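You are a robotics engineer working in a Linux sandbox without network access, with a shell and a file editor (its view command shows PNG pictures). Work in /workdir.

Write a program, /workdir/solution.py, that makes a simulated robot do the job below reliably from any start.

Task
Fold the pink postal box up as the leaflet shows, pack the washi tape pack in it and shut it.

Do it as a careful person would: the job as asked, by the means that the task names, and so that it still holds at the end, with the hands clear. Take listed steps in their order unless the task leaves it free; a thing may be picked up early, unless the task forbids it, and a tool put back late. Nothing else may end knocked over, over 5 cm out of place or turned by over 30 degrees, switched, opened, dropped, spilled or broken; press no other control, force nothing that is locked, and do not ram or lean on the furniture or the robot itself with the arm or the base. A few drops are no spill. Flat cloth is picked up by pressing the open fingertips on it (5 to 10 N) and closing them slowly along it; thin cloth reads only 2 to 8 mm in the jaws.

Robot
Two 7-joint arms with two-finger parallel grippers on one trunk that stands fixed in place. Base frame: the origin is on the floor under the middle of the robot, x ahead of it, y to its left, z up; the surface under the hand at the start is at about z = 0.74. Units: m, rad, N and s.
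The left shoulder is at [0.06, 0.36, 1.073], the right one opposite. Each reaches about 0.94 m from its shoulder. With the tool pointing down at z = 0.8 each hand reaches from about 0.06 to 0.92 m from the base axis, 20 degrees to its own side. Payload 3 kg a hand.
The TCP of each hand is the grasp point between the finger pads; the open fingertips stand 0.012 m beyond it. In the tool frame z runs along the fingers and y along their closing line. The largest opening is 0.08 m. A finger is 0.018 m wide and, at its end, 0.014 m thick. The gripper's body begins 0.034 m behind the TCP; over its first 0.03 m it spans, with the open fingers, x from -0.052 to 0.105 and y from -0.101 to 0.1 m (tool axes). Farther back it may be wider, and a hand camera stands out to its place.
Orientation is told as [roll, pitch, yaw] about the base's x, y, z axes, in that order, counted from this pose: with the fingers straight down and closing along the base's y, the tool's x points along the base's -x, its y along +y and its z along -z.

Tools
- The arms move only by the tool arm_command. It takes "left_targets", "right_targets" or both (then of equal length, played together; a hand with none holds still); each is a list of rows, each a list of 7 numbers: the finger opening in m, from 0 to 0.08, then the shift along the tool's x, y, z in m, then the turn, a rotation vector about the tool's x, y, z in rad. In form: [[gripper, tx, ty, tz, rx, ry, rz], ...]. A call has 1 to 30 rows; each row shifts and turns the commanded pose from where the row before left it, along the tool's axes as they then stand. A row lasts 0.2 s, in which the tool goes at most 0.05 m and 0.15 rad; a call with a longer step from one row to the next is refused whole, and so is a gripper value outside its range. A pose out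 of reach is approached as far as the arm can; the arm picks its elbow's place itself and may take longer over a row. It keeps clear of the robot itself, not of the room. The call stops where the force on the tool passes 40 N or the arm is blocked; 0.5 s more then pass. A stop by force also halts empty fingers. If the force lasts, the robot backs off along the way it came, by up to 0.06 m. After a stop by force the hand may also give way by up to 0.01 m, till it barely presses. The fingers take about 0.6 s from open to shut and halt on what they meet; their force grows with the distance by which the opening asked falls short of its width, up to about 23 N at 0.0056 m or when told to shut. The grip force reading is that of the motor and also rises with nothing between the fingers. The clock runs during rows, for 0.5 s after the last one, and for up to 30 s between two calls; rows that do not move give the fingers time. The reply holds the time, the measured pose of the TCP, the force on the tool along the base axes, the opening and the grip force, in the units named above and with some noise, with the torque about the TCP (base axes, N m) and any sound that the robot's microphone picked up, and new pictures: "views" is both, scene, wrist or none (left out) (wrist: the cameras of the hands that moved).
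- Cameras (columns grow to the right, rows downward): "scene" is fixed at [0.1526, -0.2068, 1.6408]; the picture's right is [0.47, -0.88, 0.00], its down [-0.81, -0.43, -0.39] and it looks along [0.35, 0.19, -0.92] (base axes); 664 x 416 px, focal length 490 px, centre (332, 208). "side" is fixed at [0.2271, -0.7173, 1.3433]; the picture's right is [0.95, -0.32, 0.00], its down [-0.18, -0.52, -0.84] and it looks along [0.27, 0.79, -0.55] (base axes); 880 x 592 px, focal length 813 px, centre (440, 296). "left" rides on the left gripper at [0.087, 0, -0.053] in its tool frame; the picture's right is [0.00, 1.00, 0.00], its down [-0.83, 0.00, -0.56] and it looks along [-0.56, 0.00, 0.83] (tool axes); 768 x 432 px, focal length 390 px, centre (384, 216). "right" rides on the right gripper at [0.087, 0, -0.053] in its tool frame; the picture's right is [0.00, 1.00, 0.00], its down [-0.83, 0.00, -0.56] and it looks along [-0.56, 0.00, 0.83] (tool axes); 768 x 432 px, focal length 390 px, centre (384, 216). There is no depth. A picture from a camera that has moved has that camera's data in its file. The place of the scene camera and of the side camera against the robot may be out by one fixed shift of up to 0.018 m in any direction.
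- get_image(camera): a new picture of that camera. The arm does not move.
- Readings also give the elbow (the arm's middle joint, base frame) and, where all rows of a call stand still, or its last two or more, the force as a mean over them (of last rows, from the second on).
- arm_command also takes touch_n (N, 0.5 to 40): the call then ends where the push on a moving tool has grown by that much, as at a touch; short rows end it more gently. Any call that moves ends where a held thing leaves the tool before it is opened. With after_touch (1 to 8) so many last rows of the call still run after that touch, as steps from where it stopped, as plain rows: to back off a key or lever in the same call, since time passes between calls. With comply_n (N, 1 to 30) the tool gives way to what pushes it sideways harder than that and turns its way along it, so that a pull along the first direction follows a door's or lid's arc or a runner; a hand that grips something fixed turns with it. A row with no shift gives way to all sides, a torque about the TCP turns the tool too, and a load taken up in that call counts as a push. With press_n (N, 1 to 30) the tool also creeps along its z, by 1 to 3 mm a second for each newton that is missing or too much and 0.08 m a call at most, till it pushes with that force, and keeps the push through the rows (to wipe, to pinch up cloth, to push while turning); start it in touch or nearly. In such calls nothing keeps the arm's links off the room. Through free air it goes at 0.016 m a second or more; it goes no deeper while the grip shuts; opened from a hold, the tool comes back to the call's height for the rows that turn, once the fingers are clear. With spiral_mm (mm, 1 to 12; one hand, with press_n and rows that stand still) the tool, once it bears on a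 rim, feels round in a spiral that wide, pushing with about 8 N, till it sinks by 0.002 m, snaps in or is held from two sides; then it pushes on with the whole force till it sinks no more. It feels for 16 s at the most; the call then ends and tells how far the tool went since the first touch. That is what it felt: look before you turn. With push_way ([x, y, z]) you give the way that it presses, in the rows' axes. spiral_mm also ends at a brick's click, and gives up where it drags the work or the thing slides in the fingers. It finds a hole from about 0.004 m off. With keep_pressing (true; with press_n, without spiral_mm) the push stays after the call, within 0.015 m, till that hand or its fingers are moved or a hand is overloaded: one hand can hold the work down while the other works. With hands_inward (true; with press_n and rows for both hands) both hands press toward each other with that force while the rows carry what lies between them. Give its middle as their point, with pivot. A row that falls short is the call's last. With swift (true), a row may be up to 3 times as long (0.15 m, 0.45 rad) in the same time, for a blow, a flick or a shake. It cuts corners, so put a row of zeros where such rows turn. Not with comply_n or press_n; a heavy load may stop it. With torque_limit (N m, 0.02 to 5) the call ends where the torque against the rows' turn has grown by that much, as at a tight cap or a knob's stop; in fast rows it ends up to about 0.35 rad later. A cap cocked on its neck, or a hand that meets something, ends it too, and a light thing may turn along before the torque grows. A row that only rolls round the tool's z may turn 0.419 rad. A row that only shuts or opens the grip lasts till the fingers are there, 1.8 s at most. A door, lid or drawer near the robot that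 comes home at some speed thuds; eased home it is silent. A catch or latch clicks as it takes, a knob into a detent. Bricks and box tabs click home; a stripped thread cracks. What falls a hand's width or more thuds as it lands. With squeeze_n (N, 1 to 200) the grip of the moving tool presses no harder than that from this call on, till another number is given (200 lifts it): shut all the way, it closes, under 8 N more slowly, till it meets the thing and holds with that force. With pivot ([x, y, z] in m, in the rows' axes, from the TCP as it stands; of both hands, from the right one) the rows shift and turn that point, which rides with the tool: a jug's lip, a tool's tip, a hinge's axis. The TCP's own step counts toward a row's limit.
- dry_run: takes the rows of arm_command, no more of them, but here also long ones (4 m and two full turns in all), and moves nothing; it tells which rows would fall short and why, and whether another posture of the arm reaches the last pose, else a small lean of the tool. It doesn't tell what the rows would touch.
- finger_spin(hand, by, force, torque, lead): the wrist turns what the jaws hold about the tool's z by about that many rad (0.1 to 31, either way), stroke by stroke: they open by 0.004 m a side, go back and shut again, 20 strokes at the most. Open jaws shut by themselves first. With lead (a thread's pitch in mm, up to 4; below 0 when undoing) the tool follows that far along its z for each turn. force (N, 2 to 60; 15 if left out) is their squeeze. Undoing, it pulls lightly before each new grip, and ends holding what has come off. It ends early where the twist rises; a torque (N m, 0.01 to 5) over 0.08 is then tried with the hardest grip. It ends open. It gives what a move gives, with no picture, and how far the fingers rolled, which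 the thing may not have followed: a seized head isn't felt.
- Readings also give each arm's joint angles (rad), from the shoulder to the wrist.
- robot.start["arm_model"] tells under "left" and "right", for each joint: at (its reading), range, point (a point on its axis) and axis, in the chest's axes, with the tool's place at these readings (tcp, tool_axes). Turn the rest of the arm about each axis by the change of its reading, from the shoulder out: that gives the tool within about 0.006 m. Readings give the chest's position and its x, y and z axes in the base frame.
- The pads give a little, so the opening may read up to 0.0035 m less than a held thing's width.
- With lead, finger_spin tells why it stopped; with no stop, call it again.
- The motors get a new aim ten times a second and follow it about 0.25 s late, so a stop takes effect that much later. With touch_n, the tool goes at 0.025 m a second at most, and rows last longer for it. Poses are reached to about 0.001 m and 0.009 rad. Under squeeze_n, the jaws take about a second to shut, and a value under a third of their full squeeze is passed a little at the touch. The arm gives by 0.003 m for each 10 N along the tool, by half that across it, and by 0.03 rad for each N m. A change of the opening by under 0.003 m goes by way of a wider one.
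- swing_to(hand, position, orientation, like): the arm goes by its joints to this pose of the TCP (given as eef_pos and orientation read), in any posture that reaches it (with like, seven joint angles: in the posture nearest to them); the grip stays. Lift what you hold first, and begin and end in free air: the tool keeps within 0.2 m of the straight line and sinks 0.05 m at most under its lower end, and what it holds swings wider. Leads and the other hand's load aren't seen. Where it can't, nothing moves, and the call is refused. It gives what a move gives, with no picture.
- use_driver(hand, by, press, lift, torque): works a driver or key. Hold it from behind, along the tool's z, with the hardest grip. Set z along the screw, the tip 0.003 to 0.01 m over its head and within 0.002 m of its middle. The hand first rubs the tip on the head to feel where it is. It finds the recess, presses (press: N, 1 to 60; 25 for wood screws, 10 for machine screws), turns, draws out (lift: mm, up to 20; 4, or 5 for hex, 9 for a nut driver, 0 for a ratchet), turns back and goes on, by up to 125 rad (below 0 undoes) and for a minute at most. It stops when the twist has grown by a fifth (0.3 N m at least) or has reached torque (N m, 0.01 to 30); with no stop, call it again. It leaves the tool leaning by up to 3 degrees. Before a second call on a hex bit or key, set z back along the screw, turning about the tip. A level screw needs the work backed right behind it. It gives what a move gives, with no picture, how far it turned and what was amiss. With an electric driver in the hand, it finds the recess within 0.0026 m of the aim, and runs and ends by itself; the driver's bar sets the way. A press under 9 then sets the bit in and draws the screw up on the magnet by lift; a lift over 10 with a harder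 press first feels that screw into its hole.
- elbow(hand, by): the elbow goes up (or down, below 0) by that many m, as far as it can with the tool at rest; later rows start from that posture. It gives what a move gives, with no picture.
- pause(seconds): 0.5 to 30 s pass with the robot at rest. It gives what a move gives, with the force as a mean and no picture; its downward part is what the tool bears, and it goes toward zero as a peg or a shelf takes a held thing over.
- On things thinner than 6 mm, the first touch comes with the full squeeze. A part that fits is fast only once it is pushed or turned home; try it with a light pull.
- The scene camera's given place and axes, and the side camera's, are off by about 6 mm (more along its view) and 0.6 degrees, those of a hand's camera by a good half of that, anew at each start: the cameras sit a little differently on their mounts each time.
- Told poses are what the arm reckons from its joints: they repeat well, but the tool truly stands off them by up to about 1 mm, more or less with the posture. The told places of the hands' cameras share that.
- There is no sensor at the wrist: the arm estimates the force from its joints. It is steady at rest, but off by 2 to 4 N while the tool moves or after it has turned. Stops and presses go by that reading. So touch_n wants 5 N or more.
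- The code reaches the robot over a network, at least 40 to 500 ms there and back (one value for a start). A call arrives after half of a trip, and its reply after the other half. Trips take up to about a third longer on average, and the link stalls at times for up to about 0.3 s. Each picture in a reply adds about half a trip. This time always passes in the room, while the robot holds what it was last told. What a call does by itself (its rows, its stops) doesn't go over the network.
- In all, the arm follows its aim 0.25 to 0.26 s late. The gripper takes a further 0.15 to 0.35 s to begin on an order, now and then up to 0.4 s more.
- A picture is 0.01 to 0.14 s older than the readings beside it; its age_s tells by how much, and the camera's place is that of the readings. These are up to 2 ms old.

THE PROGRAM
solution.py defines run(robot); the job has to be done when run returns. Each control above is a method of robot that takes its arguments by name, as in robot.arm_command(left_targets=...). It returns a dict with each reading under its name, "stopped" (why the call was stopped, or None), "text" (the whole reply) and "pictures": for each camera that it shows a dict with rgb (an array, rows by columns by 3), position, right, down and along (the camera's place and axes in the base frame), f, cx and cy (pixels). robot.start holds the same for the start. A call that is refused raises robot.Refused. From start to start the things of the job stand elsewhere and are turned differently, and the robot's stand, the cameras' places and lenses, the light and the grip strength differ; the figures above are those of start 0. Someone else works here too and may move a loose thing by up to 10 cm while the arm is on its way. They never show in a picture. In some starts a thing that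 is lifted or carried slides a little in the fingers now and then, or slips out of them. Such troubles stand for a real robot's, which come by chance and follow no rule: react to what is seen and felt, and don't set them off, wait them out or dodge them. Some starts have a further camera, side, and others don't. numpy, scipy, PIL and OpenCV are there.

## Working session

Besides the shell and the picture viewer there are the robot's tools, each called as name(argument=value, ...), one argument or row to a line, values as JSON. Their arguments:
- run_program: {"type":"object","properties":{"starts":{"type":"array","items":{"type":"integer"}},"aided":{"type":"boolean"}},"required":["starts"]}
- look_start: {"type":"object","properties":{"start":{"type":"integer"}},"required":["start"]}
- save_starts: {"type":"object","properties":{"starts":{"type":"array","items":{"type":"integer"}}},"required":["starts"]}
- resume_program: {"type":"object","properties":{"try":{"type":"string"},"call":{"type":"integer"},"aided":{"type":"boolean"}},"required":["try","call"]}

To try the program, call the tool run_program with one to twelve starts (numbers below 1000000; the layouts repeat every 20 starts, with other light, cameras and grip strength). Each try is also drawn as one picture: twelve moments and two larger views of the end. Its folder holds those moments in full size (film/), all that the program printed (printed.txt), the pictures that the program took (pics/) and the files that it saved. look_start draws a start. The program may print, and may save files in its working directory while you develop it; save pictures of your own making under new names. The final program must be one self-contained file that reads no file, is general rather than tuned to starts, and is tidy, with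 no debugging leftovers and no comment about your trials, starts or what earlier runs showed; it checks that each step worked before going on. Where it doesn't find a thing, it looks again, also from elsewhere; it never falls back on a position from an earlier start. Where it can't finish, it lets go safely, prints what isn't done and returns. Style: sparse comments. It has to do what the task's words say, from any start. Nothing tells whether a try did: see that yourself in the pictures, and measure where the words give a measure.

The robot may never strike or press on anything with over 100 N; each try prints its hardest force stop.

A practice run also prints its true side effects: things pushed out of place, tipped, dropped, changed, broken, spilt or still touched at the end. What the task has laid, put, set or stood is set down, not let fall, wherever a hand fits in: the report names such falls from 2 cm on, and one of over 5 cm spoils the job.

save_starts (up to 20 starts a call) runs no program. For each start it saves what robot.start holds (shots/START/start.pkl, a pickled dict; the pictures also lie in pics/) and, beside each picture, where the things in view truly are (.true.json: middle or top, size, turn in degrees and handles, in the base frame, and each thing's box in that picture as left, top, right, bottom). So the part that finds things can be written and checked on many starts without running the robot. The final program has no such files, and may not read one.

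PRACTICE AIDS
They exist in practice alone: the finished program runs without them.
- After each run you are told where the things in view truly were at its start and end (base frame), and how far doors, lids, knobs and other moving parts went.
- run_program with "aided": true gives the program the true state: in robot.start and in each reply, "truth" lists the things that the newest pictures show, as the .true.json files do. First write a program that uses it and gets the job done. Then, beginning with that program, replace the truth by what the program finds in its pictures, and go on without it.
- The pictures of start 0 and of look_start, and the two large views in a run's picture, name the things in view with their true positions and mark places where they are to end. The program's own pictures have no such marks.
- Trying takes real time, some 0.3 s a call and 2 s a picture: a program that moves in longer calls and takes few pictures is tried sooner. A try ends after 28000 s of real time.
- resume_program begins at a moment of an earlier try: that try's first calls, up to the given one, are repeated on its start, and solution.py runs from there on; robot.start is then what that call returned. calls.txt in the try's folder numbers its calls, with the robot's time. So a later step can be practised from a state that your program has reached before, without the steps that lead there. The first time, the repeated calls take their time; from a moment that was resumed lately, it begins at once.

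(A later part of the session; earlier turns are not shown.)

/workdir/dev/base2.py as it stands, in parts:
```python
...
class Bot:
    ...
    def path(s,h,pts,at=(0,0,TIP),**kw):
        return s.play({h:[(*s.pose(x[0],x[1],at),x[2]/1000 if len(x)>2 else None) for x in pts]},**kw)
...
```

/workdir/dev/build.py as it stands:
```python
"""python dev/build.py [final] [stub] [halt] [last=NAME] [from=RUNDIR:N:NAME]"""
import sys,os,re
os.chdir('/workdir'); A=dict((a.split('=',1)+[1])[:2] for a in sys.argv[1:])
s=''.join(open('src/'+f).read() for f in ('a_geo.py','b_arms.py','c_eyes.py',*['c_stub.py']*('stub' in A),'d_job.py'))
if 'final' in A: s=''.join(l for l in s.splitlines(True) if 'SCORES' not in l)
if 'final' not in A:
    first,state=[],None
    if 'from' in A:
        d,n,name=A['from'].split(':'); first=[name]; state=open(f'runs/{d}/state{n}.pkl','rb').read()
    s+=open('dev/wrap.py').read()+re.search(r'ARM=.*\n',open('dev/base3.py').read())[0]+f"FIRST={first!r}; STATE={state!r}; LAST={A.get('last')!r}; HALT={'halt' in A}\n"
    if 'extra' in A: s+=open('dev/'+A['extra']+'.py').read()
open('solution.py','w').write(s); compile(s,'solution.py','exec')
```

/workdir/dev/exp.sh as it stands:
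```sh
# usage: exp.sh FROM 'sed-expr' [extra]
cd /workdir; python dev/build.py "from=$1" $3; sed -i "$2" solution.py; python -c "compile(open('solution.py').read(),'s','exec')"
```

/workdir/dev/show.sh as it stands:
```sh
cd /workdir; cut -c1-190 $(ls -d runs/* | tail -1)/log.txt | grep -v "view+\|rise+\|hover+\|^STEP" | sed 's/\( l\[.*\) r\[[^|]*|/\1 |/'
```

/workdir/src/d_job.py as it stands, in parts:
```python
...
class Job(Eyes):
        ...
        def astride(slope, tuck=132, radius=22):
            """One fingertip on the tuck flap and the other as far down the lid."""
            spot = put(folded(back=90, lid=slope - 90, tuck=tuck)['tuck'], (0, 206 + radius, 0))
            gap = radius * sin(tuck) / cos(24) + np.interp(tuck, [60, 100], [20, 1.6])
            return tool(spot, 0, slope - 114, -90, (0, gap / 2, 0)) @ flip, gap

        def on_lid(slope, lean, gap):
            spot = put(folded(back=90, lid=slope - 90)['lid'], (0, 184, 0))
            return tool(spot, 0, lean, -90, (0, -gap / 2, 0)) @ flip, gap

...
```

resume_program(
  try="115_start115",
  call=348,
  aided=true,
)

```text
start 115: the program ran to its end; ended at 788 s after 17 calls; force stops 0; side effects: none; picture: runs/122_start115/film.png
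truly, at the start (base frame, m): pink postal box middle [0.335, -0.146, 0.741], turned -74.0 degrees; washi tape pack middle [0.473, 0.057, 0.75], turned -24.0 degrees; pink postal box inside top [0.339, -0.145, 0.742], turned -74.0 degrees; pink postal box left lid wing middle [0.458, -0.007, 0.741], turned to 0.0 degrees (shut 90.0, open 0.0); pink postal box left back ear middle [0.378, -0.018, 0.741], turned to 0.0 degrees (shut 90.0, open 0.0); pink postal box tuck flap middle [0.554, -0.084, 0.741], turned to -0.0 degrees (shut 90.0, open 0.0); pink postal box lid middle [0.483, -0.104, 0.741], turned to -0.0 degrees (shut 90.0, open 0.0); pink postal box back wall middle [0.41, -0.125, 0.741], turned to -0.0 degrees (shut 90.0, open 0.0); pink postal box left wall top middle [0.297, -0.01, 0.741], turned to 0.0 degrees (shut 90.0, open 0.0); pink postal box left inner wall middle [0.29, 0.015, 0.741], turned to 0.0 degrees (shut 90.0, open 0.0); pink postal box left outer wall middle [0.304, -0.035, 0.741], turned to 0.0 degrees (shut 90.0, open 0.0); letter peg middle [0.48, -0.55, 0.767], turned -90.0 degrees; letter peg middle [0.425, -0.55, 0.767], turned -90.0 degrees; pink postal box right lid wing middle [0.512, -0.2, 0.741], turned to 0.0 degrees (shut 90.0, open 0.0); letter rack middle [0.425, -0.55, 0.75], turned -90.0 degrees; letter peg middle [0.37, -0.55, 0.767], turned -90.0 degrees
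truly, at the end (base frame, m): pink postal box middle [0.366, -0.073, 0.741], turned -74.0 degrees; washi tape pack middle [0.363, -0.073, 0.752], turned -75.0 degrees; pink postal box left wall top middle [0.342, 0.013, 0.789], turned to 86.9 degrees (shut 90.0, open 0.0); pink postal box right wall top middle [0.39, -0.158, 0.789], turned to 89.6 degrees (shut 90.0, open 0.0); pink postal box left lid wing middle [0.341, 0.004, 0.774], turned to 95.4 degrees (shut 90.0, open 0.0); pink postal box left outer wall middle [0.342, 0.015, 0.765], turned to 89.4 degrees (shut 90.0, open 0.0); pink postal box left inner wall middle [0.343, 0.01, 0.766], turned to 92.2 degrees (shut 90.0, open 0.0); pink postal box right outer wall middle [0.391, -0.16, 0.765], turned to 89.5 degrees (shut 90.0, open 0.0); pink postal box right lid wing middle [0.385, -0.151, 0.774], turned to 96.8 degrees (shut 90.0, open 0.0); pink postal box lid middle [0.366, -0.073, 0.791], turned to 85.8 degrees (shut 90.0, open 0.0); pink postal box back wall middle [0.417, -0.059, 0.765], turned to 91.6 degrees (shut 90.0, open 0.0); pink postal box tuck flap middle [0.316, -0.087, 0.773], turned to 93.5 degrees (shut 90.0, open 0.0); pink postal box front wall middle [0.314, -0.087, 0.765], turned to 89.1 degrees (shut 90.0, open 0.0); letter peg middle [0.425, -0.55, 0.767], turned -90.0 degrees; letter peg middle [0.48, -0.55, 0.767], turned -90.0 degrees; letter peg middle [0.37, -0.55, 0.767], turned -90.0 degrees
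truly, parts that move: pink postal box left lid wing turns from 90 (shut) to 0 (open) degrees: 0 at the start, 0 to 95.4 on the way, 95.4 at the end; pink postal box left back ear turns from 90 (shut) to 0 (open) degrees: 0 at the start, 0 to 89.5 on the way, 89.5 at the end; pink postal box tuck flap turns from 90 (shut) to 0 (open) degrees: -0 at the start, -0 to 120 on the way, 93.5 at the end; pink postal box lid turns from 90 (shut) to 0 (open) degrees: -0 at the start, -16.3 to 85.8 on the way, 85.8 at the end; pink postal box back wall turns from 90 (shut) to 0 (open) degrees: -0 at the start, -0 to 91.6 on the way, 91.6 at the end; pink postal box left wall top turns from 90 (shut) to 0 (open) degrees: 0 at the start, 0 to 86.9 on the way, 86.9 at the end; pink postal box left inner wall turns from 90 (shut) to 0 (open) degrees: 0 at the start, 0 to 92.2 on the way, 92.2 at the end; pink postal box left outer wall turns from 90 (shut) to 0 (open) degrees: 0 at the start, 0 to 89.4 on the way, 89.4 at the end
```

```bash
cd /workdir && sh dev/show.sh
```

```text
  353 LOOK 0.97 moved[-0.8 -1.8 -1.1] ERR[0.1 -0.1 0.2] lid=-13(-16)
  354:762 shut_lid+20 l[-1 83 167] e[-0.7 -0.5 0.0] F[0 0 2] g34.2 |[0 3 -3] -0/0
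  355:764 shut_lid+21 l[1 59 137] e[0.6 -0.1 1.5] F[-2 -1 7] g19.8 |[0 3 -3] -0/0 tuck=120 lid=-8
  356:768 shut_lid+23 l[0 -31 67] e[-0.1 0.4 0.0] F[-2 -2 2] g19.3 |[0 13 -3] -0/0 tuck=102 lid=72
  357:771 shut_lid+25 l[0 -57 50] e[-0.1 0.3 1.3] F[-1 -2 5] g56.2 |[0 6 -3] -0/0 tuck=94 lid=85
  358:777 shut_lid+32 pause l[0 -57 49] e[0.0 0.2 0.9] F[-1 -2 4] g56.2 |[0 6 -3] -0/0
  359:779 shut_lid+33 l[0 -56 179] e[-0.3 0.9 0.1] F[-1 -1 2] g56.2 |[0 6 -3] -0/0
  365 LOOK 0.90 moved[-1.6 6.6 -0.9] lid=96 tuck=93 ERR[-1.4 0.3 -0.7] lid=96(86)
DONE
```

```bash
cd /workdir && python - <<'E'
import sys
sys.path.insert(0,'dev'); from ed import *
J("def astride(slope, tuck=132, radius=22):","def astride(slope, tuck=136, radius=22):")
J("tuck + (132 - tuck) * t","tuck + (136 - tuck) * t")
J("on_lid(180, 3, 56), step=8)","on_lid(181, 3, 56), step=8)")
E
sh dev/exp.sh 115_start115:348:shutting 's/^            self.fly(h, start)$/            self.box = self.box @ shift(0, 3, -4); self.fly(h, start)/; s/for _ in range(10):/for _ in range(1):/' halt
```

```text
(no output)
```

resume_program(
  try="115_start115",
  call=348,
  aided=true,
)

```text
start 115: the program ran to its end; ended at 802 s after 23 calls; force stops 0; side effects: none; picture: runs/123_start115/film.png
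truly, at the start (base frame, m): pink postal box middle [0.335, -0.146, 0.741], turned -74.0 degrees; washi tape pack middle [0.473, 0.057, 0.75], turned -24.0 degrees; pink postal box inside top [0.339, -0.145, 0.742], turned -74.0 degrees; pink postal box left lid wing middle [0.458, -0.007, 0.741], turned to 0.0 degrees (shut 90.0, open 0.0); pink postal box left back ear middle [0.378, -0.018, 0.741], turned to 0.0 degrees (shut 90.0, open 0.0); pink postal box tuck flap middle [0.554, -0.084, 0.741], turned to -0.0 degrees (shut 90.0, open 0.0); pink postal box lid middle [0.483, -0.104, 0.741], turned to -0.0 degrees (shut 90.0, open 0.0); pink postal box back wall middle [0.41, -0.125, 0.741], turned to -0.0 degrees (shut 90.0, open 0.0); pink postal box left wall top middle [0.297, -0.01, 0.741], turned to 0.0 degrees (shut 90.0, open 0.0); pink postal box left inner wall middle [0.29, 0.015, 0.741], turned to 0.0 degrees (shut 90.0, open 0.0); pink postal box left outer wall middle [0.304, -0.035, 0.741], turned to 0.0 degrees (shut 90.0, open 0.0); letter peg middle [0.48, -0.55, 0.767], turned -90.0 degrees; letter peg middle [0.425, -0.55, 0.767], turned -90.0 degrees; pink postal box right lid wing middle [0.512, -0.2, 0.741], turned to 0.0 degrees (shut 90.0, open 0.0); letter rack middle [0.425, -0.55, 0.75], turned -90.0 degrees; letter peg middle [0.37, -0.55, 0.767], turned -90.0 degrees
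truly, at the end (base frame, m): pink postal box middle [0.354, -0.079, 0.741], turned -74.0 degrees; washi tape pack middle [0.353, -0.079, 0.752], turned -74.0 degrees; pink postal box inside top [0.358, -0.078, 0.742], turned -74.0 degrees; pink postal box left wall top middle [0.329, 0.007, 0.789], turned to 86.9 degrees (shut 90.0, open 0.0); pink postal box right wall top middle [0.379, -0.164, 0.789], turned to 89.6 degrees (shut 90.0, open 0.0); pink postal box left outer wall middle [0.329, 0.009, 0.765], turned to 89.4 degrees (shut 90.0, open 0.0); pink postal box left inner wall middle [0.33, 0.004, 0.766], turned to 92.2 degrees (shut 90.0, open 0.0); pink postal box right outer wall middle [0.379, -0.166, 0.765], turned to 89.5 degrees (shut 90.0, open 0.0); pink postal box right inner wall middle [0.378, -0.161, 0.766], turned to 90.5 degrees (shut 90.0, open 0.0); pink postal box right lid wing middle [0.375, -0.156, 0.769], turned to 96.8 degrees (shut 90.0, open 0.0); pink postal box lid middle [0.354, -0.079, 0.787], turned to 90.6 degrees (shut 90.0, open 0.0); pink postal box back wall middle [0.405, -0.064, 0.765], turned to 91.6 degrees (shut 90.0, open 0.0); pink postal box front wall middle [0.302, -0.094, 0.765], turned to 88.9 degrees (shut 90.0, open 0.0); letter peg middle [0.425, -0.55, 0.767], turned -90.0 degrees; letter peg middle [0.48, -0.55, 0.767], turned -90.0 degrees; letter peg middle [0.37, -0.55, 0.767], turned -90.0 degrees
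truly, parts that move: pink postal box left lid wing turns from 90 (shut) to 0 (open) degrees: 0 at the start, 0 to 95.4 on the way, 95.4 at the end; pink postal box left back ear turns from 90 (shut) to 0 (open) degrees: 0 at the start, 0 to 89.5 on the way, 89.5 at the end; pink postal box tuck flap turns from 90 (shut) to 0 (open) degrees: -0 at the start, -0 to 141.9 on the way, 88.9 at the end; pink postal box lid turns from 90 (shut) to 0 (open) degrees: -0 at the start, -16.3 to 90.7 on the way, 90.6 at the end; pink postal box back wall turns from 90 (shut) to 0 (open) degrees: -0 at the start, -0 to 91.6 on the way, 91.6 at the end; pink postal box left wall top turns from 90 (shut) to 0 (open) degrees: 0 at the start, 0 to 86.9 on the way, 86.9 at the end; pink postal box left inner wall turns from 90 (shut) to 0 (open) degrees: 0 at the start, 0 to 92.2 on the way, 92.2 at the end; pink postal box left outer wall turns from 90 (shut) to 0 (open) degrees: 0 at the start, 0 to 89.4 on the way, 89.4 at the end
```

```bash
cd /workdir && sh dev/show.sh
```

```text
  353 LOOK 0.96 moved[-0.8 -1.8 -1.1] ERR[0.1 -0.1 0.2] lid=-13(-16)
  354:762 shut_lid+20 l[0 83 166] e[-0.1 -1.1 -0.3] F[0 1 2] g34.2 |[0 -3 5] -0/0
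  355:764 shut_lid+21 l[1 60 135] e[0.8 0.7 0.5] F[-1 -1 7] g18.4 |[1 -3 5] -0/0 tuck=142 lid=-14
  356:768 shut_lid+23 l[0 -31 67] e[0.5 0.1 0.3] F[-4 -2 2] g18.7 |[0 -2 5] -0/0 lid=74
  357:771 shut_lid+25 l[0 -57 50] e[0.4 -0.2 2.8] F[-1 -2 12] g56.3 |[2 -13 5] -0/0 tuck=89 lid=91
  358:777 shut_lid+32 pause l[0 -57 50] e[0.4 -0.2 2.8] F[0 -1 11] g56.5 |[2 -13 5] -0/0
  359:779 shut_lid+33 l[0 -57 177] e[-0.4 0.0 0.2] F[-1 -1 2] g56.3 |[2 -13 5] -0/0
  365 LOOK 0.83 moved[1.6 -13.7 0.1] lid=89 tuck=97 ERR[-0.6 -0.8 0.3] tuck=97(89) back=88(92)
SAID shutting the lid: not done yet
UNFINISHED shutting the lid
  366:794 withdraw+14 l[-155 77 125] e[0.0 0.1 0.0] F[-2 0 0] g79.9 |[1 1 5] -0/0
  367:796 withdraw+17 l[-188 77 163] e[0.5 -0.2 0.5] F[-1 1 0] g79.9 |[1 1 5] -0/0
  369:799 withdraw+14 r[188 21 125] e[0.4 0.0 -0.1] F[-2 -2 3] g79.9 |[1 1 5] -0/0
  370:800 withdraw+17 r[221 21 162] e[0.2 0.3 0.2] F[-4 -1 2] g79.9 |[1 1 5] -0/0
```

```bash
cd /workdir && python dev/build.py
```

```text
(no output)
```

run_program(
  starts=[201,202,203,204,205,206,207,208,209,210,218,215],
  aided=true,
)

```text
start 201: the program ran to its end; ended at 786 s after 373 calls; force stops 1, the hardest at 40 N; side effects: none; picture: runs/124_start201/film.png
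truly, at the start (base frame, m): pink postal box middle [0.486, -0.123, 0.741], turned -97.0 degrees; washi tape pack middle [0.45, 0.088, 0.751], turned 9.0 degrees; pink postal box inside top [0.49, -0.123, 0.742], turned -97.0 degrees; pink postal box right back ear middle [0.548, -0.243, 0.741], turned to 0.0 degrees (shut 90.0, open 0.0); pink postal box right inner wall middle [0.466, -0.289, 0.741], turned to 0.0 degrees (shut 90.0, open 0.0); pink postal box right wall top middle [0.469, -0.263, 0.741], turned to 0.0 degrees (shut 90.0, open 0.0); pink postal box right outer wall middle [0.472, -0.237, 0.741], turned to -0.0 degrees (shut 90.0, open 0.0); pink postal box right lid wing middle [0.629, -0.241, 0.741], turned to 0.0 degrees (shut 90.0, open 0.0); letter peg middle [0.525, -0.55, 0.767], turned -90.0 degrees; letter peg middle [0.58, -0.55, 0.767], turned -90.0 degrees; pink postal box right front ear middle [0.397, -0.225, 0.741], turned to -0.0 degrees (shut 90.0, open 0.0); letter peg middle [0.47, -0.55, 0.767], turned -90.0 degrees; pink postal box left inner wall middle [0.506, 0.043, 0.741], turned to -0.0 degrees (shut 90.0, open 0.0); letter rack middle [0.525, -0.55, 0.75], turned -90.0 degrees; pink postal box back wall middle [0.563, -0.132, 0.741], turned to -0.0 degrees (shut 90.0, open 0.0); pink postal box left wall top middle [0.503, 0.017, 0.741], turned to -0.0 degrees (shut 90.0, open 0.0)
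truly, at the end (base frame, m): pink postal box middle [0.426, -0.077, 0.741], turned -76.0 degrees; pink postal box inside top [0.429, -0.076, 0.742], turned -76.0 degrees; pink postal box right wall top middle [0.447, -0.163, 0.789], turned to 90.0 degrees (shut 90.0, open 0.0); pink postal box left wall top middle [0.404, 0.009, 0.789], turned to 86.1 degrees (shut 90.0, open 0.0); pink postal box right outer wall middle [0.448, -0.165, 0.765], turned to 89.5 degrees (shut 90.0, open 0.0); pink postal box right back ear middle [0.476, -0.156, 0.763], turned to 89.5 degrees (shut 90.0, open 0.0); pink postal box left outer wall middle [0.403, 0.011, 0.765], turned to 89.4 degrees (shut 90.0, open 0.0); pink postal box right inner wall middle [0.447, -0.161, 0.765], turned to 90.2 degrees (shut 90.0, open 0.0); pink postal box left inner wall middle [0.405, 0.006, 0.766], turned to 93.0 degrees (shut 90.0, open 0.0); pink postal box right lid wing middle [0.444, -0.156, 0.77], turned to 95.4 degrees (shut 90.0, open 0.0); pink postal box right front ear middle [0.417, -0.171, 0.764], turned to 89.5 degrees (shut 90.0, open 0.0); pink postal box lid middle [0.426, -0.077, 0.788], turned to 89.8 degrees (shut 90.0, open 0.0); pink postal box back wall middle [0.477, -0.064, 0.765], turned to 91.4 degrees (shut 90.0, open 0.0); pink postal box tuck flap middle [0.375, -0.09, 0.766], turned to 89.7 degrees (shut 90.0, open 0.0); pink postal box front wall middle [0.373, -0.09, 0.765], turned to 89.1 degrees (shut 90.0, open 0.0); letter peg middle [0.525, -0.55, 0.767], turned -90.0 degrees
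truly, parts that move: pink postal box right back ear turns from 90 (shut) to 0 (open) degrees: 0 at the start, -33 to 151.1 on the way, 89.5 at the end; pink postal box right inner wall turns from 90 (shut) to 0 (open) degrees: 0 at the start, 0 to 108.3 on the way, 90.2 at the end; pink postal box right wall top turns from 90 (shut) to 0 (open) degrees: 0 at the start, 0 to 93.1 on the way, 90 at the end; pink postal box right outer wall turns from 90 (shut) to 0 (open) degrees: -0 at the start, -0 to 90.5 on the way, 89.5 at the end; pink postal box right lid wing turns from 90 (shut) to 0 (open) degrees: 0 at the start, -1.4 to 162.4 on the way, 95.4 at the end; pink postal box right front ear turns from 90 (shut) to 0 (open) degrees: -0 at the start, -17.2 to 151.9 on the way, 89.5 at the end; pink postal box left inner wall turns from 90 (shut) to 0 (open) degrees: -0 at the start, -0 to 115.7 on the way, 93 at the end; pink postal box back wall turns from 90 (shut) to 0 (open) degrees: -0 at the start, -0 to 153.7 on the way, 91.4 at the end

start 202: the program ran to its end; ended at 736 s after 368 calls; force stops 0; side effects: none; picture: runs/124_start202/film.png
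truly, at the start (base frame, m): pink postal box middle [0.377, -0.158, 0.741], turned -78.0 degrees; washi tape pack middle [0.524, 0.111, 0.75], turned 158.0 degrees; pink postal box inside top [0.381, -0.157, 0.742], turned -78.0 degrees; letter peg middle [0.48, -0.5, 0.767], turned -90.0 degrees; letter peg middle [0.425, -0.5, 0.767], turned -90.0 degrees; letter rack middle [0.425, -0.5, 0.75], turned -90.0 degrees; letter peg middle [0.37, -0.5, 0.767], turned -90.0 degrees; pink postal box right inner wall middle [0.412, -0.322, 0.741], turned to 0.0 degrees (shut 90.0, open 0.0); leaflet middle [0.734, -0.115, 0.873], turned -90.0 degrees; pink postal box right wall top middle [0.407, -0.297, 0.741], turned to 0.0 degrees (shut 90.0, open 0.0); pink postal box left lid wing middle [0.51, -0.028, 0.741], turned to 0.0 degrees (shut 90.0, open 0.0); pink postal box right back ear middle [0.475, -0.252, 0.741], turned to 0.0 degrees (shut 90.0, open 0.0); pink postal box right outer wall middle [0.401, -0.271, 0.741], turned to 0.0 degrees (shut 90.0, open 0.0); pink postal box right lid wing middle [0.551, -0.224, 0.741], turned to 0.0 degrees (shut 90.0, open 0.0); stamp handle middle [0.525, -0.685, 0.79], turned -90.0 degrees; pink postal box tuck flap middle [0.6, -0.112, 0.741], turned to -0.0 degrees (shut 90.0, open 0.0)
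truly, at the end (base frame, m): pink postal box middle [0.355, -0.041, 0.741], turned -77.0 degrees; washi tape pack middle [0.355, -0.038, 0.752], turned 103.0 degrees; pink postal box inside top [0.359, -0.04, 0.742], turned -77.0 degrees; pink postal box left wall top middle [0.335, 0.046, 0.789], turned to 86.7 degrees (shut 90.0, open 0.0); pink postal box right wall top middle [0.375, -0.127, 0.789], turned to 89.1 degrees (shut 90.0, open 0.0); pink postal box left back ear middle [0.364, 0.052, 0.763], turned to 89.5 degrees (shut 90.0, open 0.0); pink postal box left outer wall middle [0.334, 0.048, 0.765], turned to 89.4 degrees (shut 90.0, open 0.0); pink postal box left inner wall middle [0.336, 0.043, 0.766], turned to 92.4 degrees (shut 90.0, open 0.0); pink postal box left lid wing middle [0.335, 0.038, 0.77], turned to 94.6 degrees (shut 90.0, open 0.0); pink postal box right outer wall middle [0.376, -0.129, 0.765], turned to 89.5 degrees (shut 90.0, open 0.0); pink postal box right inner wall middle [0.375, -0.125, 0.766], turned to 91.2 degrees (shut 90.0, open 0.0); pink postal box right front ear middle [0.345, -0.134, 0.764], turned to 89.5 degrees (shut 90.0, open 0.0); pink postal box left front ear middle [0.305, 0.039, 0.764], turned to 89.5 degrees (shut 90.0, open 0.0); pink postal box back wall middle [0.407, -0.029, 0.765], turned to 91.0 degrees (shut 90.0, open 0.0); pink postal box lid middle [0.355, -0.041, 0.788], turned to 90.6 degrees (shut 90.0, open 0.0); pink postal box tuck flap middle [0.305, -0.053, 0.765], turned to 88.8 degrees (shut 90.0, open 0.0)
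truly, parts that move: pink postal box right inner wall turns from 90 (shut) to 0 (open) degrees: 0 at the start, 0 to 107.2 on the way, 91.2 at the end; pink postal box right wall top turns from 90 (shut) to 0 (open) degrees: 0 at the start, 0 to 93.3 on the way, 89.1 at the end; pink postal box left lid wing turns from 90 (shut) to 0 (open) degrees: 0 at the start, -0.1 to 161.3 on the way, 94.6 at the end; pink postal box right back ear turns from 90 (shut) to 0 (open) degrees: 0 at the start, -36 to 149.2 on the way, 89.5 at the end; pink postal box right outer wall turns from 90 (shut) to 0 (open) degrees: 0 at the start, 0 to 90.5 on the way, 89.5 at the end; pink postal box right lid wing turns from 90 (shut) to 0 (open) degrees: 0 at the start, -0.5 to 160.9 on the way, 93.8 at the end; pink postal box tuck flap turns from 90 (shut) to 0 (open) degrees: -0 at the start, -0 to 135.6 on the way, 88.8 at the end; pink postal box right front ear turns from 90 (shut) to 0 (open) degrees: -0 at the start, -23.7 to 151.9 on the way, 89.5 at the end

start 203: the program ran to its end; ended at 861 s after 460 calls; force stops 1, the hardest at 40 N; side effects: none; picture: runs/124_start203/film.png
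truly, at the start (base frame, m): pink postal box middle [0.494, -0.013, 0.741], turned 102.0 degrees; washi tape pack middle [0.733, 0.068, 0.75], turned -172.0 degrees; pink postal box inside top [0.49, -0.014, 0.742], turned 102.0 degrees; pink postal box left inner wall middle [0.529, -0.176, 0.741], turned to 0.0 degrees (shut 90.0, open 0.0); pink postal box left wall top middle [0.523, -0.151, 0.741], turned to 0.0 degrees (shut 90.0, open 0.0); pink postal box left outer wall middle [0.518, -0.125, 0.741], turned to -0.0 degrees (shut 90.0, open 0.0); pink postal box left back ear middle [0.443, -0.138, 0.741], turned to 0.0 degrees (shut 90.0, open 0.0); pink postal box right front ear middle [0.545, 0.112, 0.741], turned to -0.0 degrees (shut 90.0, open 0.0); pink postal box left front ear middle [0.591, -0.106, 0.741], turned to -0.0 degrees (shut 90.0, open 0.0); pink postal box right inner wall middle [0.459, 0.151, 0.741], turned to -0.0 degrees (shut 90.0, open 0.0); pink postal box left lid wing middle [0.362, -0.143, 0.741], turned to 0.0 degrees (shut 90.0, open 0.0); pink postal box right wall top middle [0.464, 0.125, 0.741], turned to -0.0 degrees (shut 90.0, open 0.0); pink postal box back wall middle [0.418, -0.029, 0.741], turned to -0.0 degrees (shut 90.0, open 0.0); pink postal box right outer wall middle [0.47, 0.1, 0.741], turned to -0.0 degrees (shut 90.0, open 0.0); pink postal box front wall middle [0.569, 0.003, 0.741], turned to 0.0 degrees (shut 90.0, open 0.0); pink postal box lid middle [0.343, -0.045, 0.741], turned to -0.0 degrees (shut 90.0, open 0.0)
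truly, at the end (base frame, m): pink postal box middle [0.434, -0.075, 0.741], turned -75.0 degrees; washi tape pack middle [0.434, -0.074, 0.752], turned 105.0 degrees; pink postal box inside top [0.438, -0.074, 0.742], turned -75.0 degrees; pink postal box left wall top middle [0.411, 0.011, 0.789], turned to 85.5 degrees (shut 90.0, open 0.0); pink postal box right wall top middle [0.456, -0.161, 0.789], turned to 89.9 degrees (shut 90.0, open 0.0); pink postal box left outer wall middle [0.411, 0.013, 0.765], turned to 89.4 degrees (shut 90.0, open 0.0); pink postal box right outer wall middle [0.457, -0.163, 0.765], turned to 89.5 degrees (shut 90.0, open 0.0); pink postal box right back ear middle [0.485, -0.153, 0.763], turned to 89.5 degrees (shut 90.0, open 0.0); pink postal box left back ear middle [0.44, 0.018, 0.763], turned to 89.5 degrees (shut 90.0, open 0.0); pink postal box left inner wall middle [0.412, 0.008, 0.766], turned to 93.6 degrees (shut 90.0, open 0.0); pink postal box left lid wing middle [0.411, 0.002, 0.771], turned to 95.8 degrees (shut 90.0, open 0.0); pink postal box right inner wall middle [0.456, -0.159, 0.765], turned to 90.1 degrees (shut 90.0, open 0.0); pink postal box right lid wing middle [0.452, -0.153, 0.771], turned to 96.8 degrees (shut 90.0, open 0.0); pink postal box left front ear middle [0.382, 0.003, 0.764], turned to 89.5 degrees (shut 90.0, open 0.0); pink postal box right front ear middle [0.426, -0.169, 0.764], turned to 89.5 degrees (shut 90.0, open 0.0); pink postal box lid middle [0.434, -0.075, 0.789], turned to 88.6 degrees (shut 90.0, open 0.0)
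truly, parts that move: pink postal box left inner wall turns from 90 (shut) to 0 (open) degrees: 0 at the start, 0 to 117.1 on the way, 93.6 at the end; pink postal box left wall top turns from 90 (shut) to 0 (open) degrees: 0 at the start, -0.1 to 87.6 on the way, 85.5 at the end; pink postal box left outer wall turns from 90 (shut) to 0 (open) degrees: -0 at the start, -1.5 to 90.5 on the way, 89.4 at the end; pink postal box left back ear turns from 90 (shut) to 0 (open) degrees: 0 at the start, -34.6 to 148.5 on the way, 89.5 at the end; pink postal box right front ear turns from 90 (shut) to 0 (open) degrees: -0 at the start, -13.2 to 153 on the way, 89.5 at the end; pink postal box left front ear turns from 90 (shut) to 0 (open) degrees: -0 at the start, -13.2 to 151.6 on the way, 89.5 at the end; pink postal box right inner wall turns from 90 (shut) to 0 (open) degrees: -0 at the start, -1 to 102.1 on the way, 90.1 at the end; pink postal box left lid wing turns from 90 (shut) to 0 (open) degrees: 0 at the start, 0 to 164.1 on the way, 95.8 at the end

start 204: the program ran to its end; ended at 729 s after 370 calls; force stops 0; side effects: none; picture: runs/124_start204/film.png
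truly, at the start (base frame, m): pink postal box middle [0.369, -0.101, 0.741], turned -89.0 degrees; washi tape pack middle [0.583, 0.094, 0.75], turned 95.0 degrees; pink postal box inside top [0.373, -0.101, 0.742], turned -89.0 degrees; pink postal box left lid wing middle [0.523, 0.002, 0.741], turned to 0.0 degrees (shut 90.0, open 0.0); pink postal box left back ear middle [0.442, 0.012, 0.741], turned to 0.0 degrees (shut 90.0, open 0.0); pink postal box left inner wall middle [0.365, 0.066, 0.741], turned to 0.0 degrees (shut 90.0, open 0.0); pink postal box right inner wall middle [0.373, -0.268, 0.741], turned to 0.0 degrees (shut 90.0, open 0.0); pink postal box right back ear middle [0.447, -0.211, 0.741], turned to 0.0 degrees (shut 90.0, open 0.0); pink postal box right wall top middle [0.372, -0.242, 0.741], turned to 0.0 degrees (shut 90.0, open 0.0); pink postal box left wall top middle [0.366, 0.04, 0.741], turned to 0.0 degrees (shut 90.0, open 0.0); pink postal box right outer wall middle [0.372, -0.216, 0.741], turned to 0.0 degrees (shut 90.0, open 0.0); pink postal box left outer wall middle [0.366, 0.014, 0.741], turned to 0.0 degrees (shut 90.0, open 0.0); pink postal box right lid wing middle [0.527, -0.198, 0.741], turned to 0.0 degrees (shut 90.0, open 0.0); pink postal box lid middle [0.523, -0.098, 0.741], turned to -0.0 degrees (shut 90.0, open 0.0); pink postal box tuck flap middle [0.596, -0.096, 0.741], turned to -0.0 degrees (shut 90.0, open 0.0); pink postal box right front ear middle [0.296, -0.214, 0.741], turned to -0.0 degrees (shut 90.0, open 0.0)
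truly, at the end (base frame, m): pink postal box middle [0.395, -0.041, 0.741], turned -76.0 degrees; washi tape pack middle [0.396, -0.044, 0.752], turned 104.0 degrees; pink postal box inside top [0.399, -0.04, 0.742], turned -76.0 degrees; pink postal box left wall top middle [0.374, 0.045, 0.789], turned to 86.7 degrees (shut 90.0, open 0.0); pink postal box right wall top middle [0.415, -0.127, 0.789], turned to 89.2 degrees (shut 90.0, open 0.0); pink postal box left back ear middle [0.403, 0.052, 0.763], turned to 89.5 degrees (shut 90.0, open 0.0); pink postal box left outer wall middle [0.373, 0.048, 0.765], turned to 89.4 degrees (shut 90.0, open 0.0); pink postal box left inner wall middle [0.375, 0.043, 0.766], turned to 92.4 degrees (shut 90.0, open 0.0); pink postal box left lid wing middle [0.374, 0.037, 0.77], turned to 95.2 degrees (shut 90.0, open 0.0); pink postal box right outer wall middle [0.416, -0.129, 0.765], turned to 89.5 degrees (shut 90.0, open 0.0); pink postal box right back ear middle [0.444, -0.12, 0.763], turned to 89.5 degrees (shut 90.0, open 0.0); pink postal box right inner wall middle [0.415, -0.125, 0.766], turned to 91.1 degrees (shut 90.0, open 0.0); pink postal box right lid wing middle [0.412, -0.12, 0.77], turned to 95.7 degrees (shut 90.0, open 0.0); pink postal box left front ear middle [0.344, 0.038, 0.764], turned to 89.5 degrees (shut 90.0, open 0.0); pink postal box right front ear middle [0.385, -0.134, 0.764], turned to 89.5 degrees (shut 90.0, open 0.0); pink postal box lid middle [0.395, -0.041, 0.788], turned to 90.0 degrees (shut 90.0, open 0.0)
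truly, parts that move: pink postal box left lid wing turns from 90 (shut) to 0 (open) degrees: 0 at the start, -0.1 to 162.8 on the way, 95.2 at the end; pink postal box left back ear turns from 90 (shut) to 0 (open) degrees: 0 at the start, -32.4 to 149.3 on the way, 89.5 at the end; pink postal box left inner wall turns from 90 (shut) to 0 (open) degrees: 0 at the start, 0 to 115.1 on the way, 92.4 at the end; pink postal box right inner wall turns from 90 (shut) to 0 (open) degrees: 0 at the start, 0 to 102.7 on the way, 91.1 at the end; pink postal box right back ear turns from 90 (shut) to 0 (open) degrees: 0 at the start, -32.5 to 149.5 on the way, 89.5 at the end; pink postal box right wall top turns from 90 (shut) to 0 (open) degrees: 0 at the start, 0 to 93 on the way, 89.2 at the end; pink postal box left wall top turns from 90 (shut) to 0 (open) degrees: 0 at the start, 0 to 88.6 on the way, 86.7 at the end; pink postal box right outer wall turns from 90 (shut) to 0 (open) degrees: 0 at the start, 0 to 90.5 on the way, 89.5 at the end

start 205: the program ran to its end; ended at 674 s after 372 calls; force stops 0; side effects: none; picture: runs/124_start205/film.png
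truly, at the start (base frame, m): pink postal box middle [0.348, -0.098, 0.741], turned -78.0 degrees; washi tape pack middle [0.541, 0.052, 0.751], turned -25.0 degrees; pink postal box inside top [0.352, -0.097, 0.742], turned -78.0 degrees; pink postal box right inner wall middle [0.384, -0.261, 0.741], turned to -0.0 degrees (shut 90.0, open 0.0); pink postal box right wall top middle [0.378, -0.236, 0.741], turned to -0.0 degrees (shut 90.0, open 0.0); pink postal box right outer wall middle [0.373, -0.21, 0.741], turned to -0.0 degrees (shut 90.0, open 0.0); pink postal box right back ear middle [0.446, -0.19, 0.741], turned to -0.0 degrees (shut 90.0, open 0.0); pink postal box left lid wing middle [0.479, 0.033, 0.741], turned to -0.0 degrees (shut 90.0, open 0.0); pink postal box right front ear middle [0.298, -0.223, 0.741], turned to -0.0 degrees (shut 90.0, open 0.0); letter peg middle [0.425, -0.55, 0.767], turned -90.0 degrees; letter peg middle [0.48, -0.55, 0.767], turned -90.0 degrees; pink postal box right lid wing middle [0.522, -0.162, 0.741], turned to 0.0 degrees (shut 90.0, open 0.0); letter peg middle [0.37, -0.55, 0.767], turned -90.0 degrees; letter rack middle [0.425, -0.55, 0.75], turned -90.0 degrees; pink postal box left back ear middle [0.398, 0.027, 0.741], turned to 0.0 degrees (shut 90.0, open 0.0); pink postal box tuck flap middle [0.57, -0.049, 0.741], turned to -0.0 degrees (shut 90.0, open 0.0)
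truly, at the end (base frame, m): pink postal box middle [0.353, -0.079, 0.741], turned -74.0 degrees; washi tape pack middle [0.353, -0.079, 0.752], turned -73.0 degrees; pink postal box inside top [0.357, -0.078, 0.742], turned -74.0 degrees; pink postal box left wall top middle [0.329, 0.006, 0.789], turned to 86.4 degrees (shut 90.0, open 0.0); pink postal box left back ear middle [0.357, 0.014, 0.763], turned to 89.5 degrees (shut 90.0, open 0.0); pink postal box right wall top middle [0.378, -0.164, 0.789], turned to 90.0 degrees (shut 90.0, open 0.0); pink postal box left outer wall middle [0.328, 0.008, 0.765], turned to 89.4 degrees (shut 90.0, open 0.0); pink postal box left lid wing middle [0.329, -0.001, 0.771], turned to 93.7 degrees (shut 90.0, open 0.0); pink postal box left inner wall middle [0.329, 0.003, 0.766], turned to 92.7 degrees (shut 90.0, open 0.0); pink postal box right outer wall middle [0.379, -0.166, 0.765], turned to 89.5 degrees (shut 90.0, open 0.0); pink postal box right back ear middle [0.407, -0.156, 0.763], turned to 89.5 degrees (shut 90.0, open 0.0); pink postal box right inner wall middle [0.377, -0.162, 0.765], turned to 90.1 degrees (shut 90.0, open 0.0); pink postal box right lid wing middle [0.374, -0.157, 0.771], turned to 95.6 degrees (shut 90.0, open 0.0); pink postal box right front ear middle [0.349, -0.173, 0.764], turned to 89.5 degrees (shut 90.0, open 0.0); pink postal box left front ear middle [0.299, -0.003, 0.764], turned to 89.5 degrees (shut 90.0, open 0.0); pink postal box back wall middle [0.404, -0.064, 0.765], turned to 91.3 degrees (shut 90.0, open 0.0)
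truly, parts that move: pink postal box right inner wall turns from 90 (shut) to 0 (open) degrees: -0 at the start, -0 to 99.3 on the way, 90.1 at the end; pink postal box right wall top turns from 90 (shut) to 0 (open) degrees: -0 at the start, -0 to 92 on the way, 90 at the end; pink postal box right outer wall turns from 90 (shut) to 0 (open) degrees: -0 at the start, -0 to 90.5 on the way, 89.5 at the end; pink postal box right back ear turns from 90 (shut) to 0 (open) degrees: -0 at the start, -35.5 to 149.8 on the way, 89.5 at the end; pink postal box left lid wing turns from 90 (shut) to 0 (open) degrees: -0 at the start, -0.1 to 160.6 on the way, 93.7 at the end; pink postal box right front ear turns from 90 (shut) to 0 (open) degrees: -0 at the start, -17.7 to 149.9 on the way, 89.5 at the end; pink postal box right lid wing turns from 90 (shut) to 0 (open) degrees: 0 at the start, -1.3 to 163.7 on the way, 95.6 at the end; pink postal box left back ear turns from 90 (shut) to 0 (open) degrees: 0 at the start, -37.9 to 148.7 on the way, 89.5 at the end

start 206: the program ran to its end; ended at 734 s after 373 calls; force stops 0; side effects: none; picture: runs/124_start206/film.png
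truly, at the start (base frame, m): pink postal box middle [0.345, -0.104, 0.741], turned -89.0 degrees; washi tape pack middle [0.536, 0.048, 0.751], turned -167.0 degrees; pink postal box inside top [0.349, -0.103, 0.742], turned -89.0 degrees; pink postal box left lid wing middle [0.498, 0.0, 0.741], turned to -0.0 degrees (shut 90.0, open 0.0); pink postal box left back ear middle [0.418, 0.01, 0.741], turned to 0.0 degrees (shut 90.0, open 0.0); leaflet middle [0.735, -0.12, 0.873], turned -88.0 degrees; pink postal box tuck flap middle [0.572, -0.098, 0.741], turned to 0.0 degrees (shut 90.0, open 0.0); pink postal box lid middle [0.499, -0.1, 0.741], turned to 0.0 degrees (shut 90.0, open 0.0); pink postal box right back ear middle [0.424, -0.213, 0.741], turned to 0.0 degrees (shut 90.0, open 0.0); pink postal box right lid wing middle [0.503, -0.2, 0.741], turned to 0.0 degrees (shut 90.0, open 0.0); pink postal box right inner wall middle [0.349, -0.271, 0.741], turned to 0.0 degrees (shut 90.0, open 0.0); pink postal box left inner wall middle [0.341, 0.064, 0.741], turned to 0.0 degrees (shut 90.0, open 0.0); pink postal box right wall top middle [0.348, -0.245, 0.741], turned to 0.0 degrees (shut 90.0, open 0.0); pink postal box left wall top middle [0.341, 0.038, 0.741], turned to 0.0 degrees (shut 90.0, open 0.0); letter peg middle [0.48, -0.55, 0.767], turned -90.0 degrees; pink postal box left outer wall middle [0.342, 0.011, 0.741], turned to 0.0 degrees (shut 90.0, open 0.0)
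truly, at the end (base frame, m): pink postal box middle [0.356, -0.078, 0.741], turned -74.0 degrees; washi tape pack middle [0.357, -0.078, 0.752], turned 106.0 degrees; pink postal box inside top [0.36, -0.076, 0.742], turned -74.0 degrees; pink postal box left wall top middle [0.331, 0.008, 0.789], turned to 86.5 degrees (shut 90.0, open 0.0); pink postal box left back ear middle [0.36, 0.016, 0.763], turned to 89.5 degrees (shut 90.0, open 0.0); pink postal box right wall top middle [0.38, -0.163, 0.789], turned to 90.2 degrees (shut 90.0, open 0.0); pink postal box left outer wall middle [0.331, 0.01, 0.765], turned to 89.4 degrees (shut 90.0, open 0.0); pink postal box left lid wing middle [0.332, 0.0, 0.771], turned to 94.8 degrees (shut 90.0, open 0.0); pink postal box left inner wall middle [0.332, 0.005, 0.766], turned to 92.6 degrees (shut 90.0, open 0.0); pink postal box right outer wall middle [0.381, -0.165, 0.765], turned to 89.5 degrees (shut 90.0, open 0.0); pink postal box right back ear middle [0.409, -0.155, 0.763], turned to 89.5 degrees (shut 90.0, open 0.0); pink postal box right inner wall middle [0.379, -0.16, 0.765], turned to 89.9 degrees (shut 90.0, open 0.0); pink postal box right lid wing middle [0.376, -0.156, 0.771], turned to 96.1 degrees (shut 90.0, open 0.0); pink postal box right front ear middle [0.35, -0.171, 0.764], turned to 89.5 degrees (shut 90.0, open 0.0); pink postal box left front ear middle [0.302, -0.001, 0.764], turned to 89.5 degrees (shut 90.0, open 0.0); pink postal box lid middle [0.356, -0.077, 0.788], turned to 89.9 degrees (shut 90.0, open 0.0)
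truly, parts that move: pink postal box left lid wing turns from 90 (shut) to 0 (open) degrees: -0 at the start, -0 to 161.9 on the way, 94.8 at the end; pink postal box left back ear turns from 90 (shut) to 0 (open) degrees: 0 at the start, -37.8 to 149.9 on the way, 89.5 at the end; pink postal box tuck flap turns from 90 (shut) to 0 (open) degrees: 0 at the start, 0 to 135.2 on the way, 89.7 at the end; pink postal box lid turns from 90 (shut) to 0 (open) degrees: 0 at the start, -112.7 to 89.9 on the way, 89.9 at the end; pink postal box right back ear turns from 90 (shut) to 0 (open) degrees: 0 at the start, -35.5 to 151.2 on the way, 89.5 at the end; pink postal box right lid wing turns from 90 (shut) to 0 (open) degrees: 0 at the start, -1.3 to 163.8 on the way, 96.1 at the end; pink postal box right inner wall turns from 90 (shut) to 0 (open) degrees: 0 at the start, 0 to 105.2 on the way, 89.9 at the end; pink postal box left inner wall turns from 90 (shut) to 0 (open) degrees: 0 at the start, 0 to 115.6 on the way, 92.6 at the end

start 207: the program ran to its end; ended at 802 s after 413 calls; force stops 0; side effects: none; picture: runs/124_start207/film.png
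truly, at the start (base frame, m): pink postal box middle [0.362, 0.055, 0.741], turned -87.0 degrees; washi tape pack middle [0.508, 0.138, 0.752], turned -86.0 degrees; pink postal box inside top [0.365, 0.055, 0.742], turned -87.0 degrees; pink postal box right back ear middle [0.443, -0.052, 0.741], turned to 0.0 degrees (shut 90.0, open 0.0); pink postal box right lid wing middle [0.523, -0.036, 0.741], turned to 0.0 degrees (shut 90.0, open 0.0); pink postal box right wall top middle [0.369, -0.086, 0.741], turned to -0.0 degrees (shut 90.0, open 0.0); pink postal box right inner wall middle [0.37, -0.112, 0.741], turned to -0.0 degrees (shut 90.0, open 0.0); pink postal box right outer wall middle [0.368, -0.06, 0.741], turned to -0.0 degrees (shut 90.0, open 0.0); pink postal box back wall middle [0.439, 0.059, 0.741], turned to -0.0 degrees (shut 90.0, open 0.0); pink postal box lid middle [0.515, 0.063, 0.741], turned to 0.0 degrees (shut 90.0, open 0.0); leaflet middle [0.734, -0.065, 0.873], turned -90.0 degrees; pink postal box tuck flap middle [0.588, 0.067, 0.741], turned to 0.0 degrees (shut 90.0, open 0.0); pink postal box right front ear middle [0.292, -0.06, 0.741], turned to -0.0 degrees (shut 90.0, open 0.0); pink postal box front wall middle [0.284, 0.051, 0.741], turned to -0.0 degrees (shut 90.0, open 0.0); pink postal box left lid wing middle [0.512, 0.163, 0.741], turned to -0.0 degrees (shut 90.0, open 0.0); pink postal box left back ear middle [0.431, 0.171, 0.741], turned to 0.0 degrees (shut 90.0, open 0.0)
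truly, at the end (base frame, m): pink postal box middle [0.35, -0.044, 0.741], turned -76.0 degrees; washi tape pack middle [0.352, -0.044, 0.752], turned -76.0 degrees; pink postal box inside top [0.353, -0.043, 0.742], turned -76.0 degrees; pink postal box right wall top middle [0.372, -0.13, 0.789], turned to 89.4 degrees (shut 90.0, open 0.0); pink postal box left wall top middle [0.327, 0.042, 0.789], turned to 86.0 degrees (shut 90.0, open 0.0); pink postal box left back ear middle [0.356, 0.049, 0.763], turned to 89.5 degrees (shut 90.0, open 0.0); pink postal box right outer wall middle [0.372, -0.133, 0.765], turned to 89.5 degrees (shut 90.0, open 0.0); pink postal box right back ear middle [0.401, -0.123, 0.763], turned to 89.5 degrees (shut 90.0, open 0.0); pink postal box left outer wall middle [0.327, 0.044, 0.765], turned to 89.4 degrees (shut 90.0, open 0.0); pink postal box right inner wall middle [0.371, -0.128, 0.766], turned to 90.7 degrees (shut 90.0, open 0.0); pink postal box right lid wing middle [0.368, -0.123, 0.771], turned to 96.3 degrees (shut 90.0, open 0.0); pink postal box left inner wall middle [0.328, 0.039, 0.766], turned to 93.2 degrees (shut 90.0, open 0.0); pink postal box left lid wing middle [0.327, 0.034, 0.771], turned to 94.6 degrees (shut 90.0, open 0.0); pink postal box right front ear middle [0.342, -0.138, 0.764], turned to 89.5 degrees (shut 90.0, open 0.0); pink postal box left front ear middle [0.298, 0.034, 0.764], turned to 89.5 degrees (shut 90.0, open 0.0); pink postal box back wall middle [0.401, -0.031, 0.765], turned to 91.3 degrees (shut 90.0, open 0.0)
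truly, parts that move: pink postal box right back ear turns from 90 (shut) to 0 (open) degrees: 0 at the start, -35.7 to 148.4 on the way, 89.5 at the end; pink postal box right lid wing turns from 90 (shut) to 0 (open) degrees: 0 at the start, -0.7 to 164.6 on the way, 96.3 at the end; pink postal box right wall top turns from 90 (shut) to 0 (open) degrees: -0 at the start, -0 to 94 on the way, 89.4 at the end; pink postal box right inner wall turns from 90 (shut) to 0 (open) degrees: -0 at the start, -0 to 107.1 on the way, 90.7 at the end; pink postal box right outer wall turns from 90 (shut) to 0 (open) degrees: -0 at the start, -0 to 90.5 on the way, 89.5 at the end; pink postal box back wall turns from 90 (shut) to 0 (open) degrees: -0 at the start, -0 to 154.2 on the way, 91.3 at the end; pink postal box lid turns from 90 (shut) to 0 (open) degrees: 0 at the start, -111.9 to 89.4 on the way, 89.4 at the end; pink postal box tuck flap turns from 90 (shut) to 0 (open) degrees: 0 at the start, 0 to 136.3 on the way, 90.1 at the end

start 208: the program ran to its end; ended at 789 s after 418 calls; force stops 4, the hardest at 40 N; side effects: none; picture: runs/124_start208/film.png
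truly, at the start (base frame, m): pink postal box middle [0.379, -0.09, 0.741], turned -134.0 degrees; washi tape pack middle [0.532, 0.106, 0.75], turned 148.0 degrees; pink postal box inside top [0.382, -0.093, 0.742], turned -134.0 degrees; pink postal box tuck flap middle [0.543, -0.247, 0.741], turned to -0.0 degrees (shut 90.0, open 0.0); pink postal box right lid wing middle [0.423, -0.27, 0.741], turned to 0.0 degrees (shut 90.0, open 0.0); pink postal box lid middle [0.491, -0.196, 0.741], turned to -0.0 degrees (shut 90.0, open 0.0); letter peg middle [0.48, -0.5, 0.767], turned -90.0 degrees; letter rack middle [0.425, -0.5, 0.75], turned -90.0 degrees; pink postal box right back ear middle [0.357, -0.223, 0.741], turned to 0.0 degrees (shut 90.0, open 0.0); pink postal box back wall middle [0.435, -0.144, 0.741], turned to -0.0 degrees (shut 90.0, open 0.0); pink postal box left lid wing middle [0.561, -0.126, 0.741], turned to 0.0 degrees (shut 90.0, open 0.0); leaflet middle [0.729, -0.097, 0.873], turned -89.0 degrees; pink postal box left back ear middle [0.511, -0.062, 0.741], turned to 0.0 degrees (shut 90.0, open 0.0); pink postal box right outer wall middle [0.3, -0.173, 0.741], turned to -0.0 degrees (shut 90.0, open 0.0); pink postal box left inner wall middle [0.495, 0.031, 0.741], turned to 0.0 degrees (shut 90.0, open 0.0); pink postal box right wall top middle [0.282, -0.192, 0.741], turned to 0.0 degrees (shut 90.0, open 0.0)
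truly, at the end (base frame, m): pink postal box middle [0.36, -0.038, 0.741], turned -76.0 degrees; washi tape pack middle [0.36, -0.037, 0.752], turned 104.0 degrees; pink postal box inside top [0.364, -0.037, 0.742], turned -76.0 degrees; pink postal box left wall top middle [0.338, 0.049, 0.789], turned to 87.1 degrees (shut 90.0, open 0.0); pink postal box right wall top middle [0.382, -0.124, 0.789], turned to 90.0 degrees (shut 90.0, open 0.0); pink postal box left back ear middle [0.367, 0.056, 0.763], turned to 89.5 degrees (shut 90.0, open 0.0); pink postal box left outer wall middle [0.337, 0.051, 0.765], turned to 89.4 degrees (shut 90.0, open 0.0); pink postal box left lid wing middle [0.338, 0.041, 0.771], turned to 94.8 degrees (shut 90.0, open 0.0); pink postal box left inner wall middle [0.339, 0.046, 0.766], turned to 92.0 degrees (shut 90.0, open 0.0); pink postal box right outer wall middle [0.382, -0.126, 0.765], turned to 89.5 degrees (shut 90.0, open 0.0); pink postal box right back ear middle [0.411, -0.116, 0.763], turned to 89.5 degrees (shut 90.0, open 0.0); pink postal box right inner wall middle [0.381, -0.121, 0.765], turned to 90.3 degrees (shut 90.0, open 0.0); pink postal box right lid wing middle [0.378, -0.116, 0.771], turned to 95.8 degrees (shut 90.0, open 0.0); pink postal box right front ear middle [0.352, -0.131, 0.764], turned to 89.5 degrees (shut 90.0, open 0.0); pink postal box left front ear middle [0.308, 0.041, 0.764], turned to 89.5 degrees (shut 90.0, open 0.0); pink postal box back wall middle [0.411, -0.024, 0.765], turned to 91.1 degrees (shut 90.0, open 0.0)
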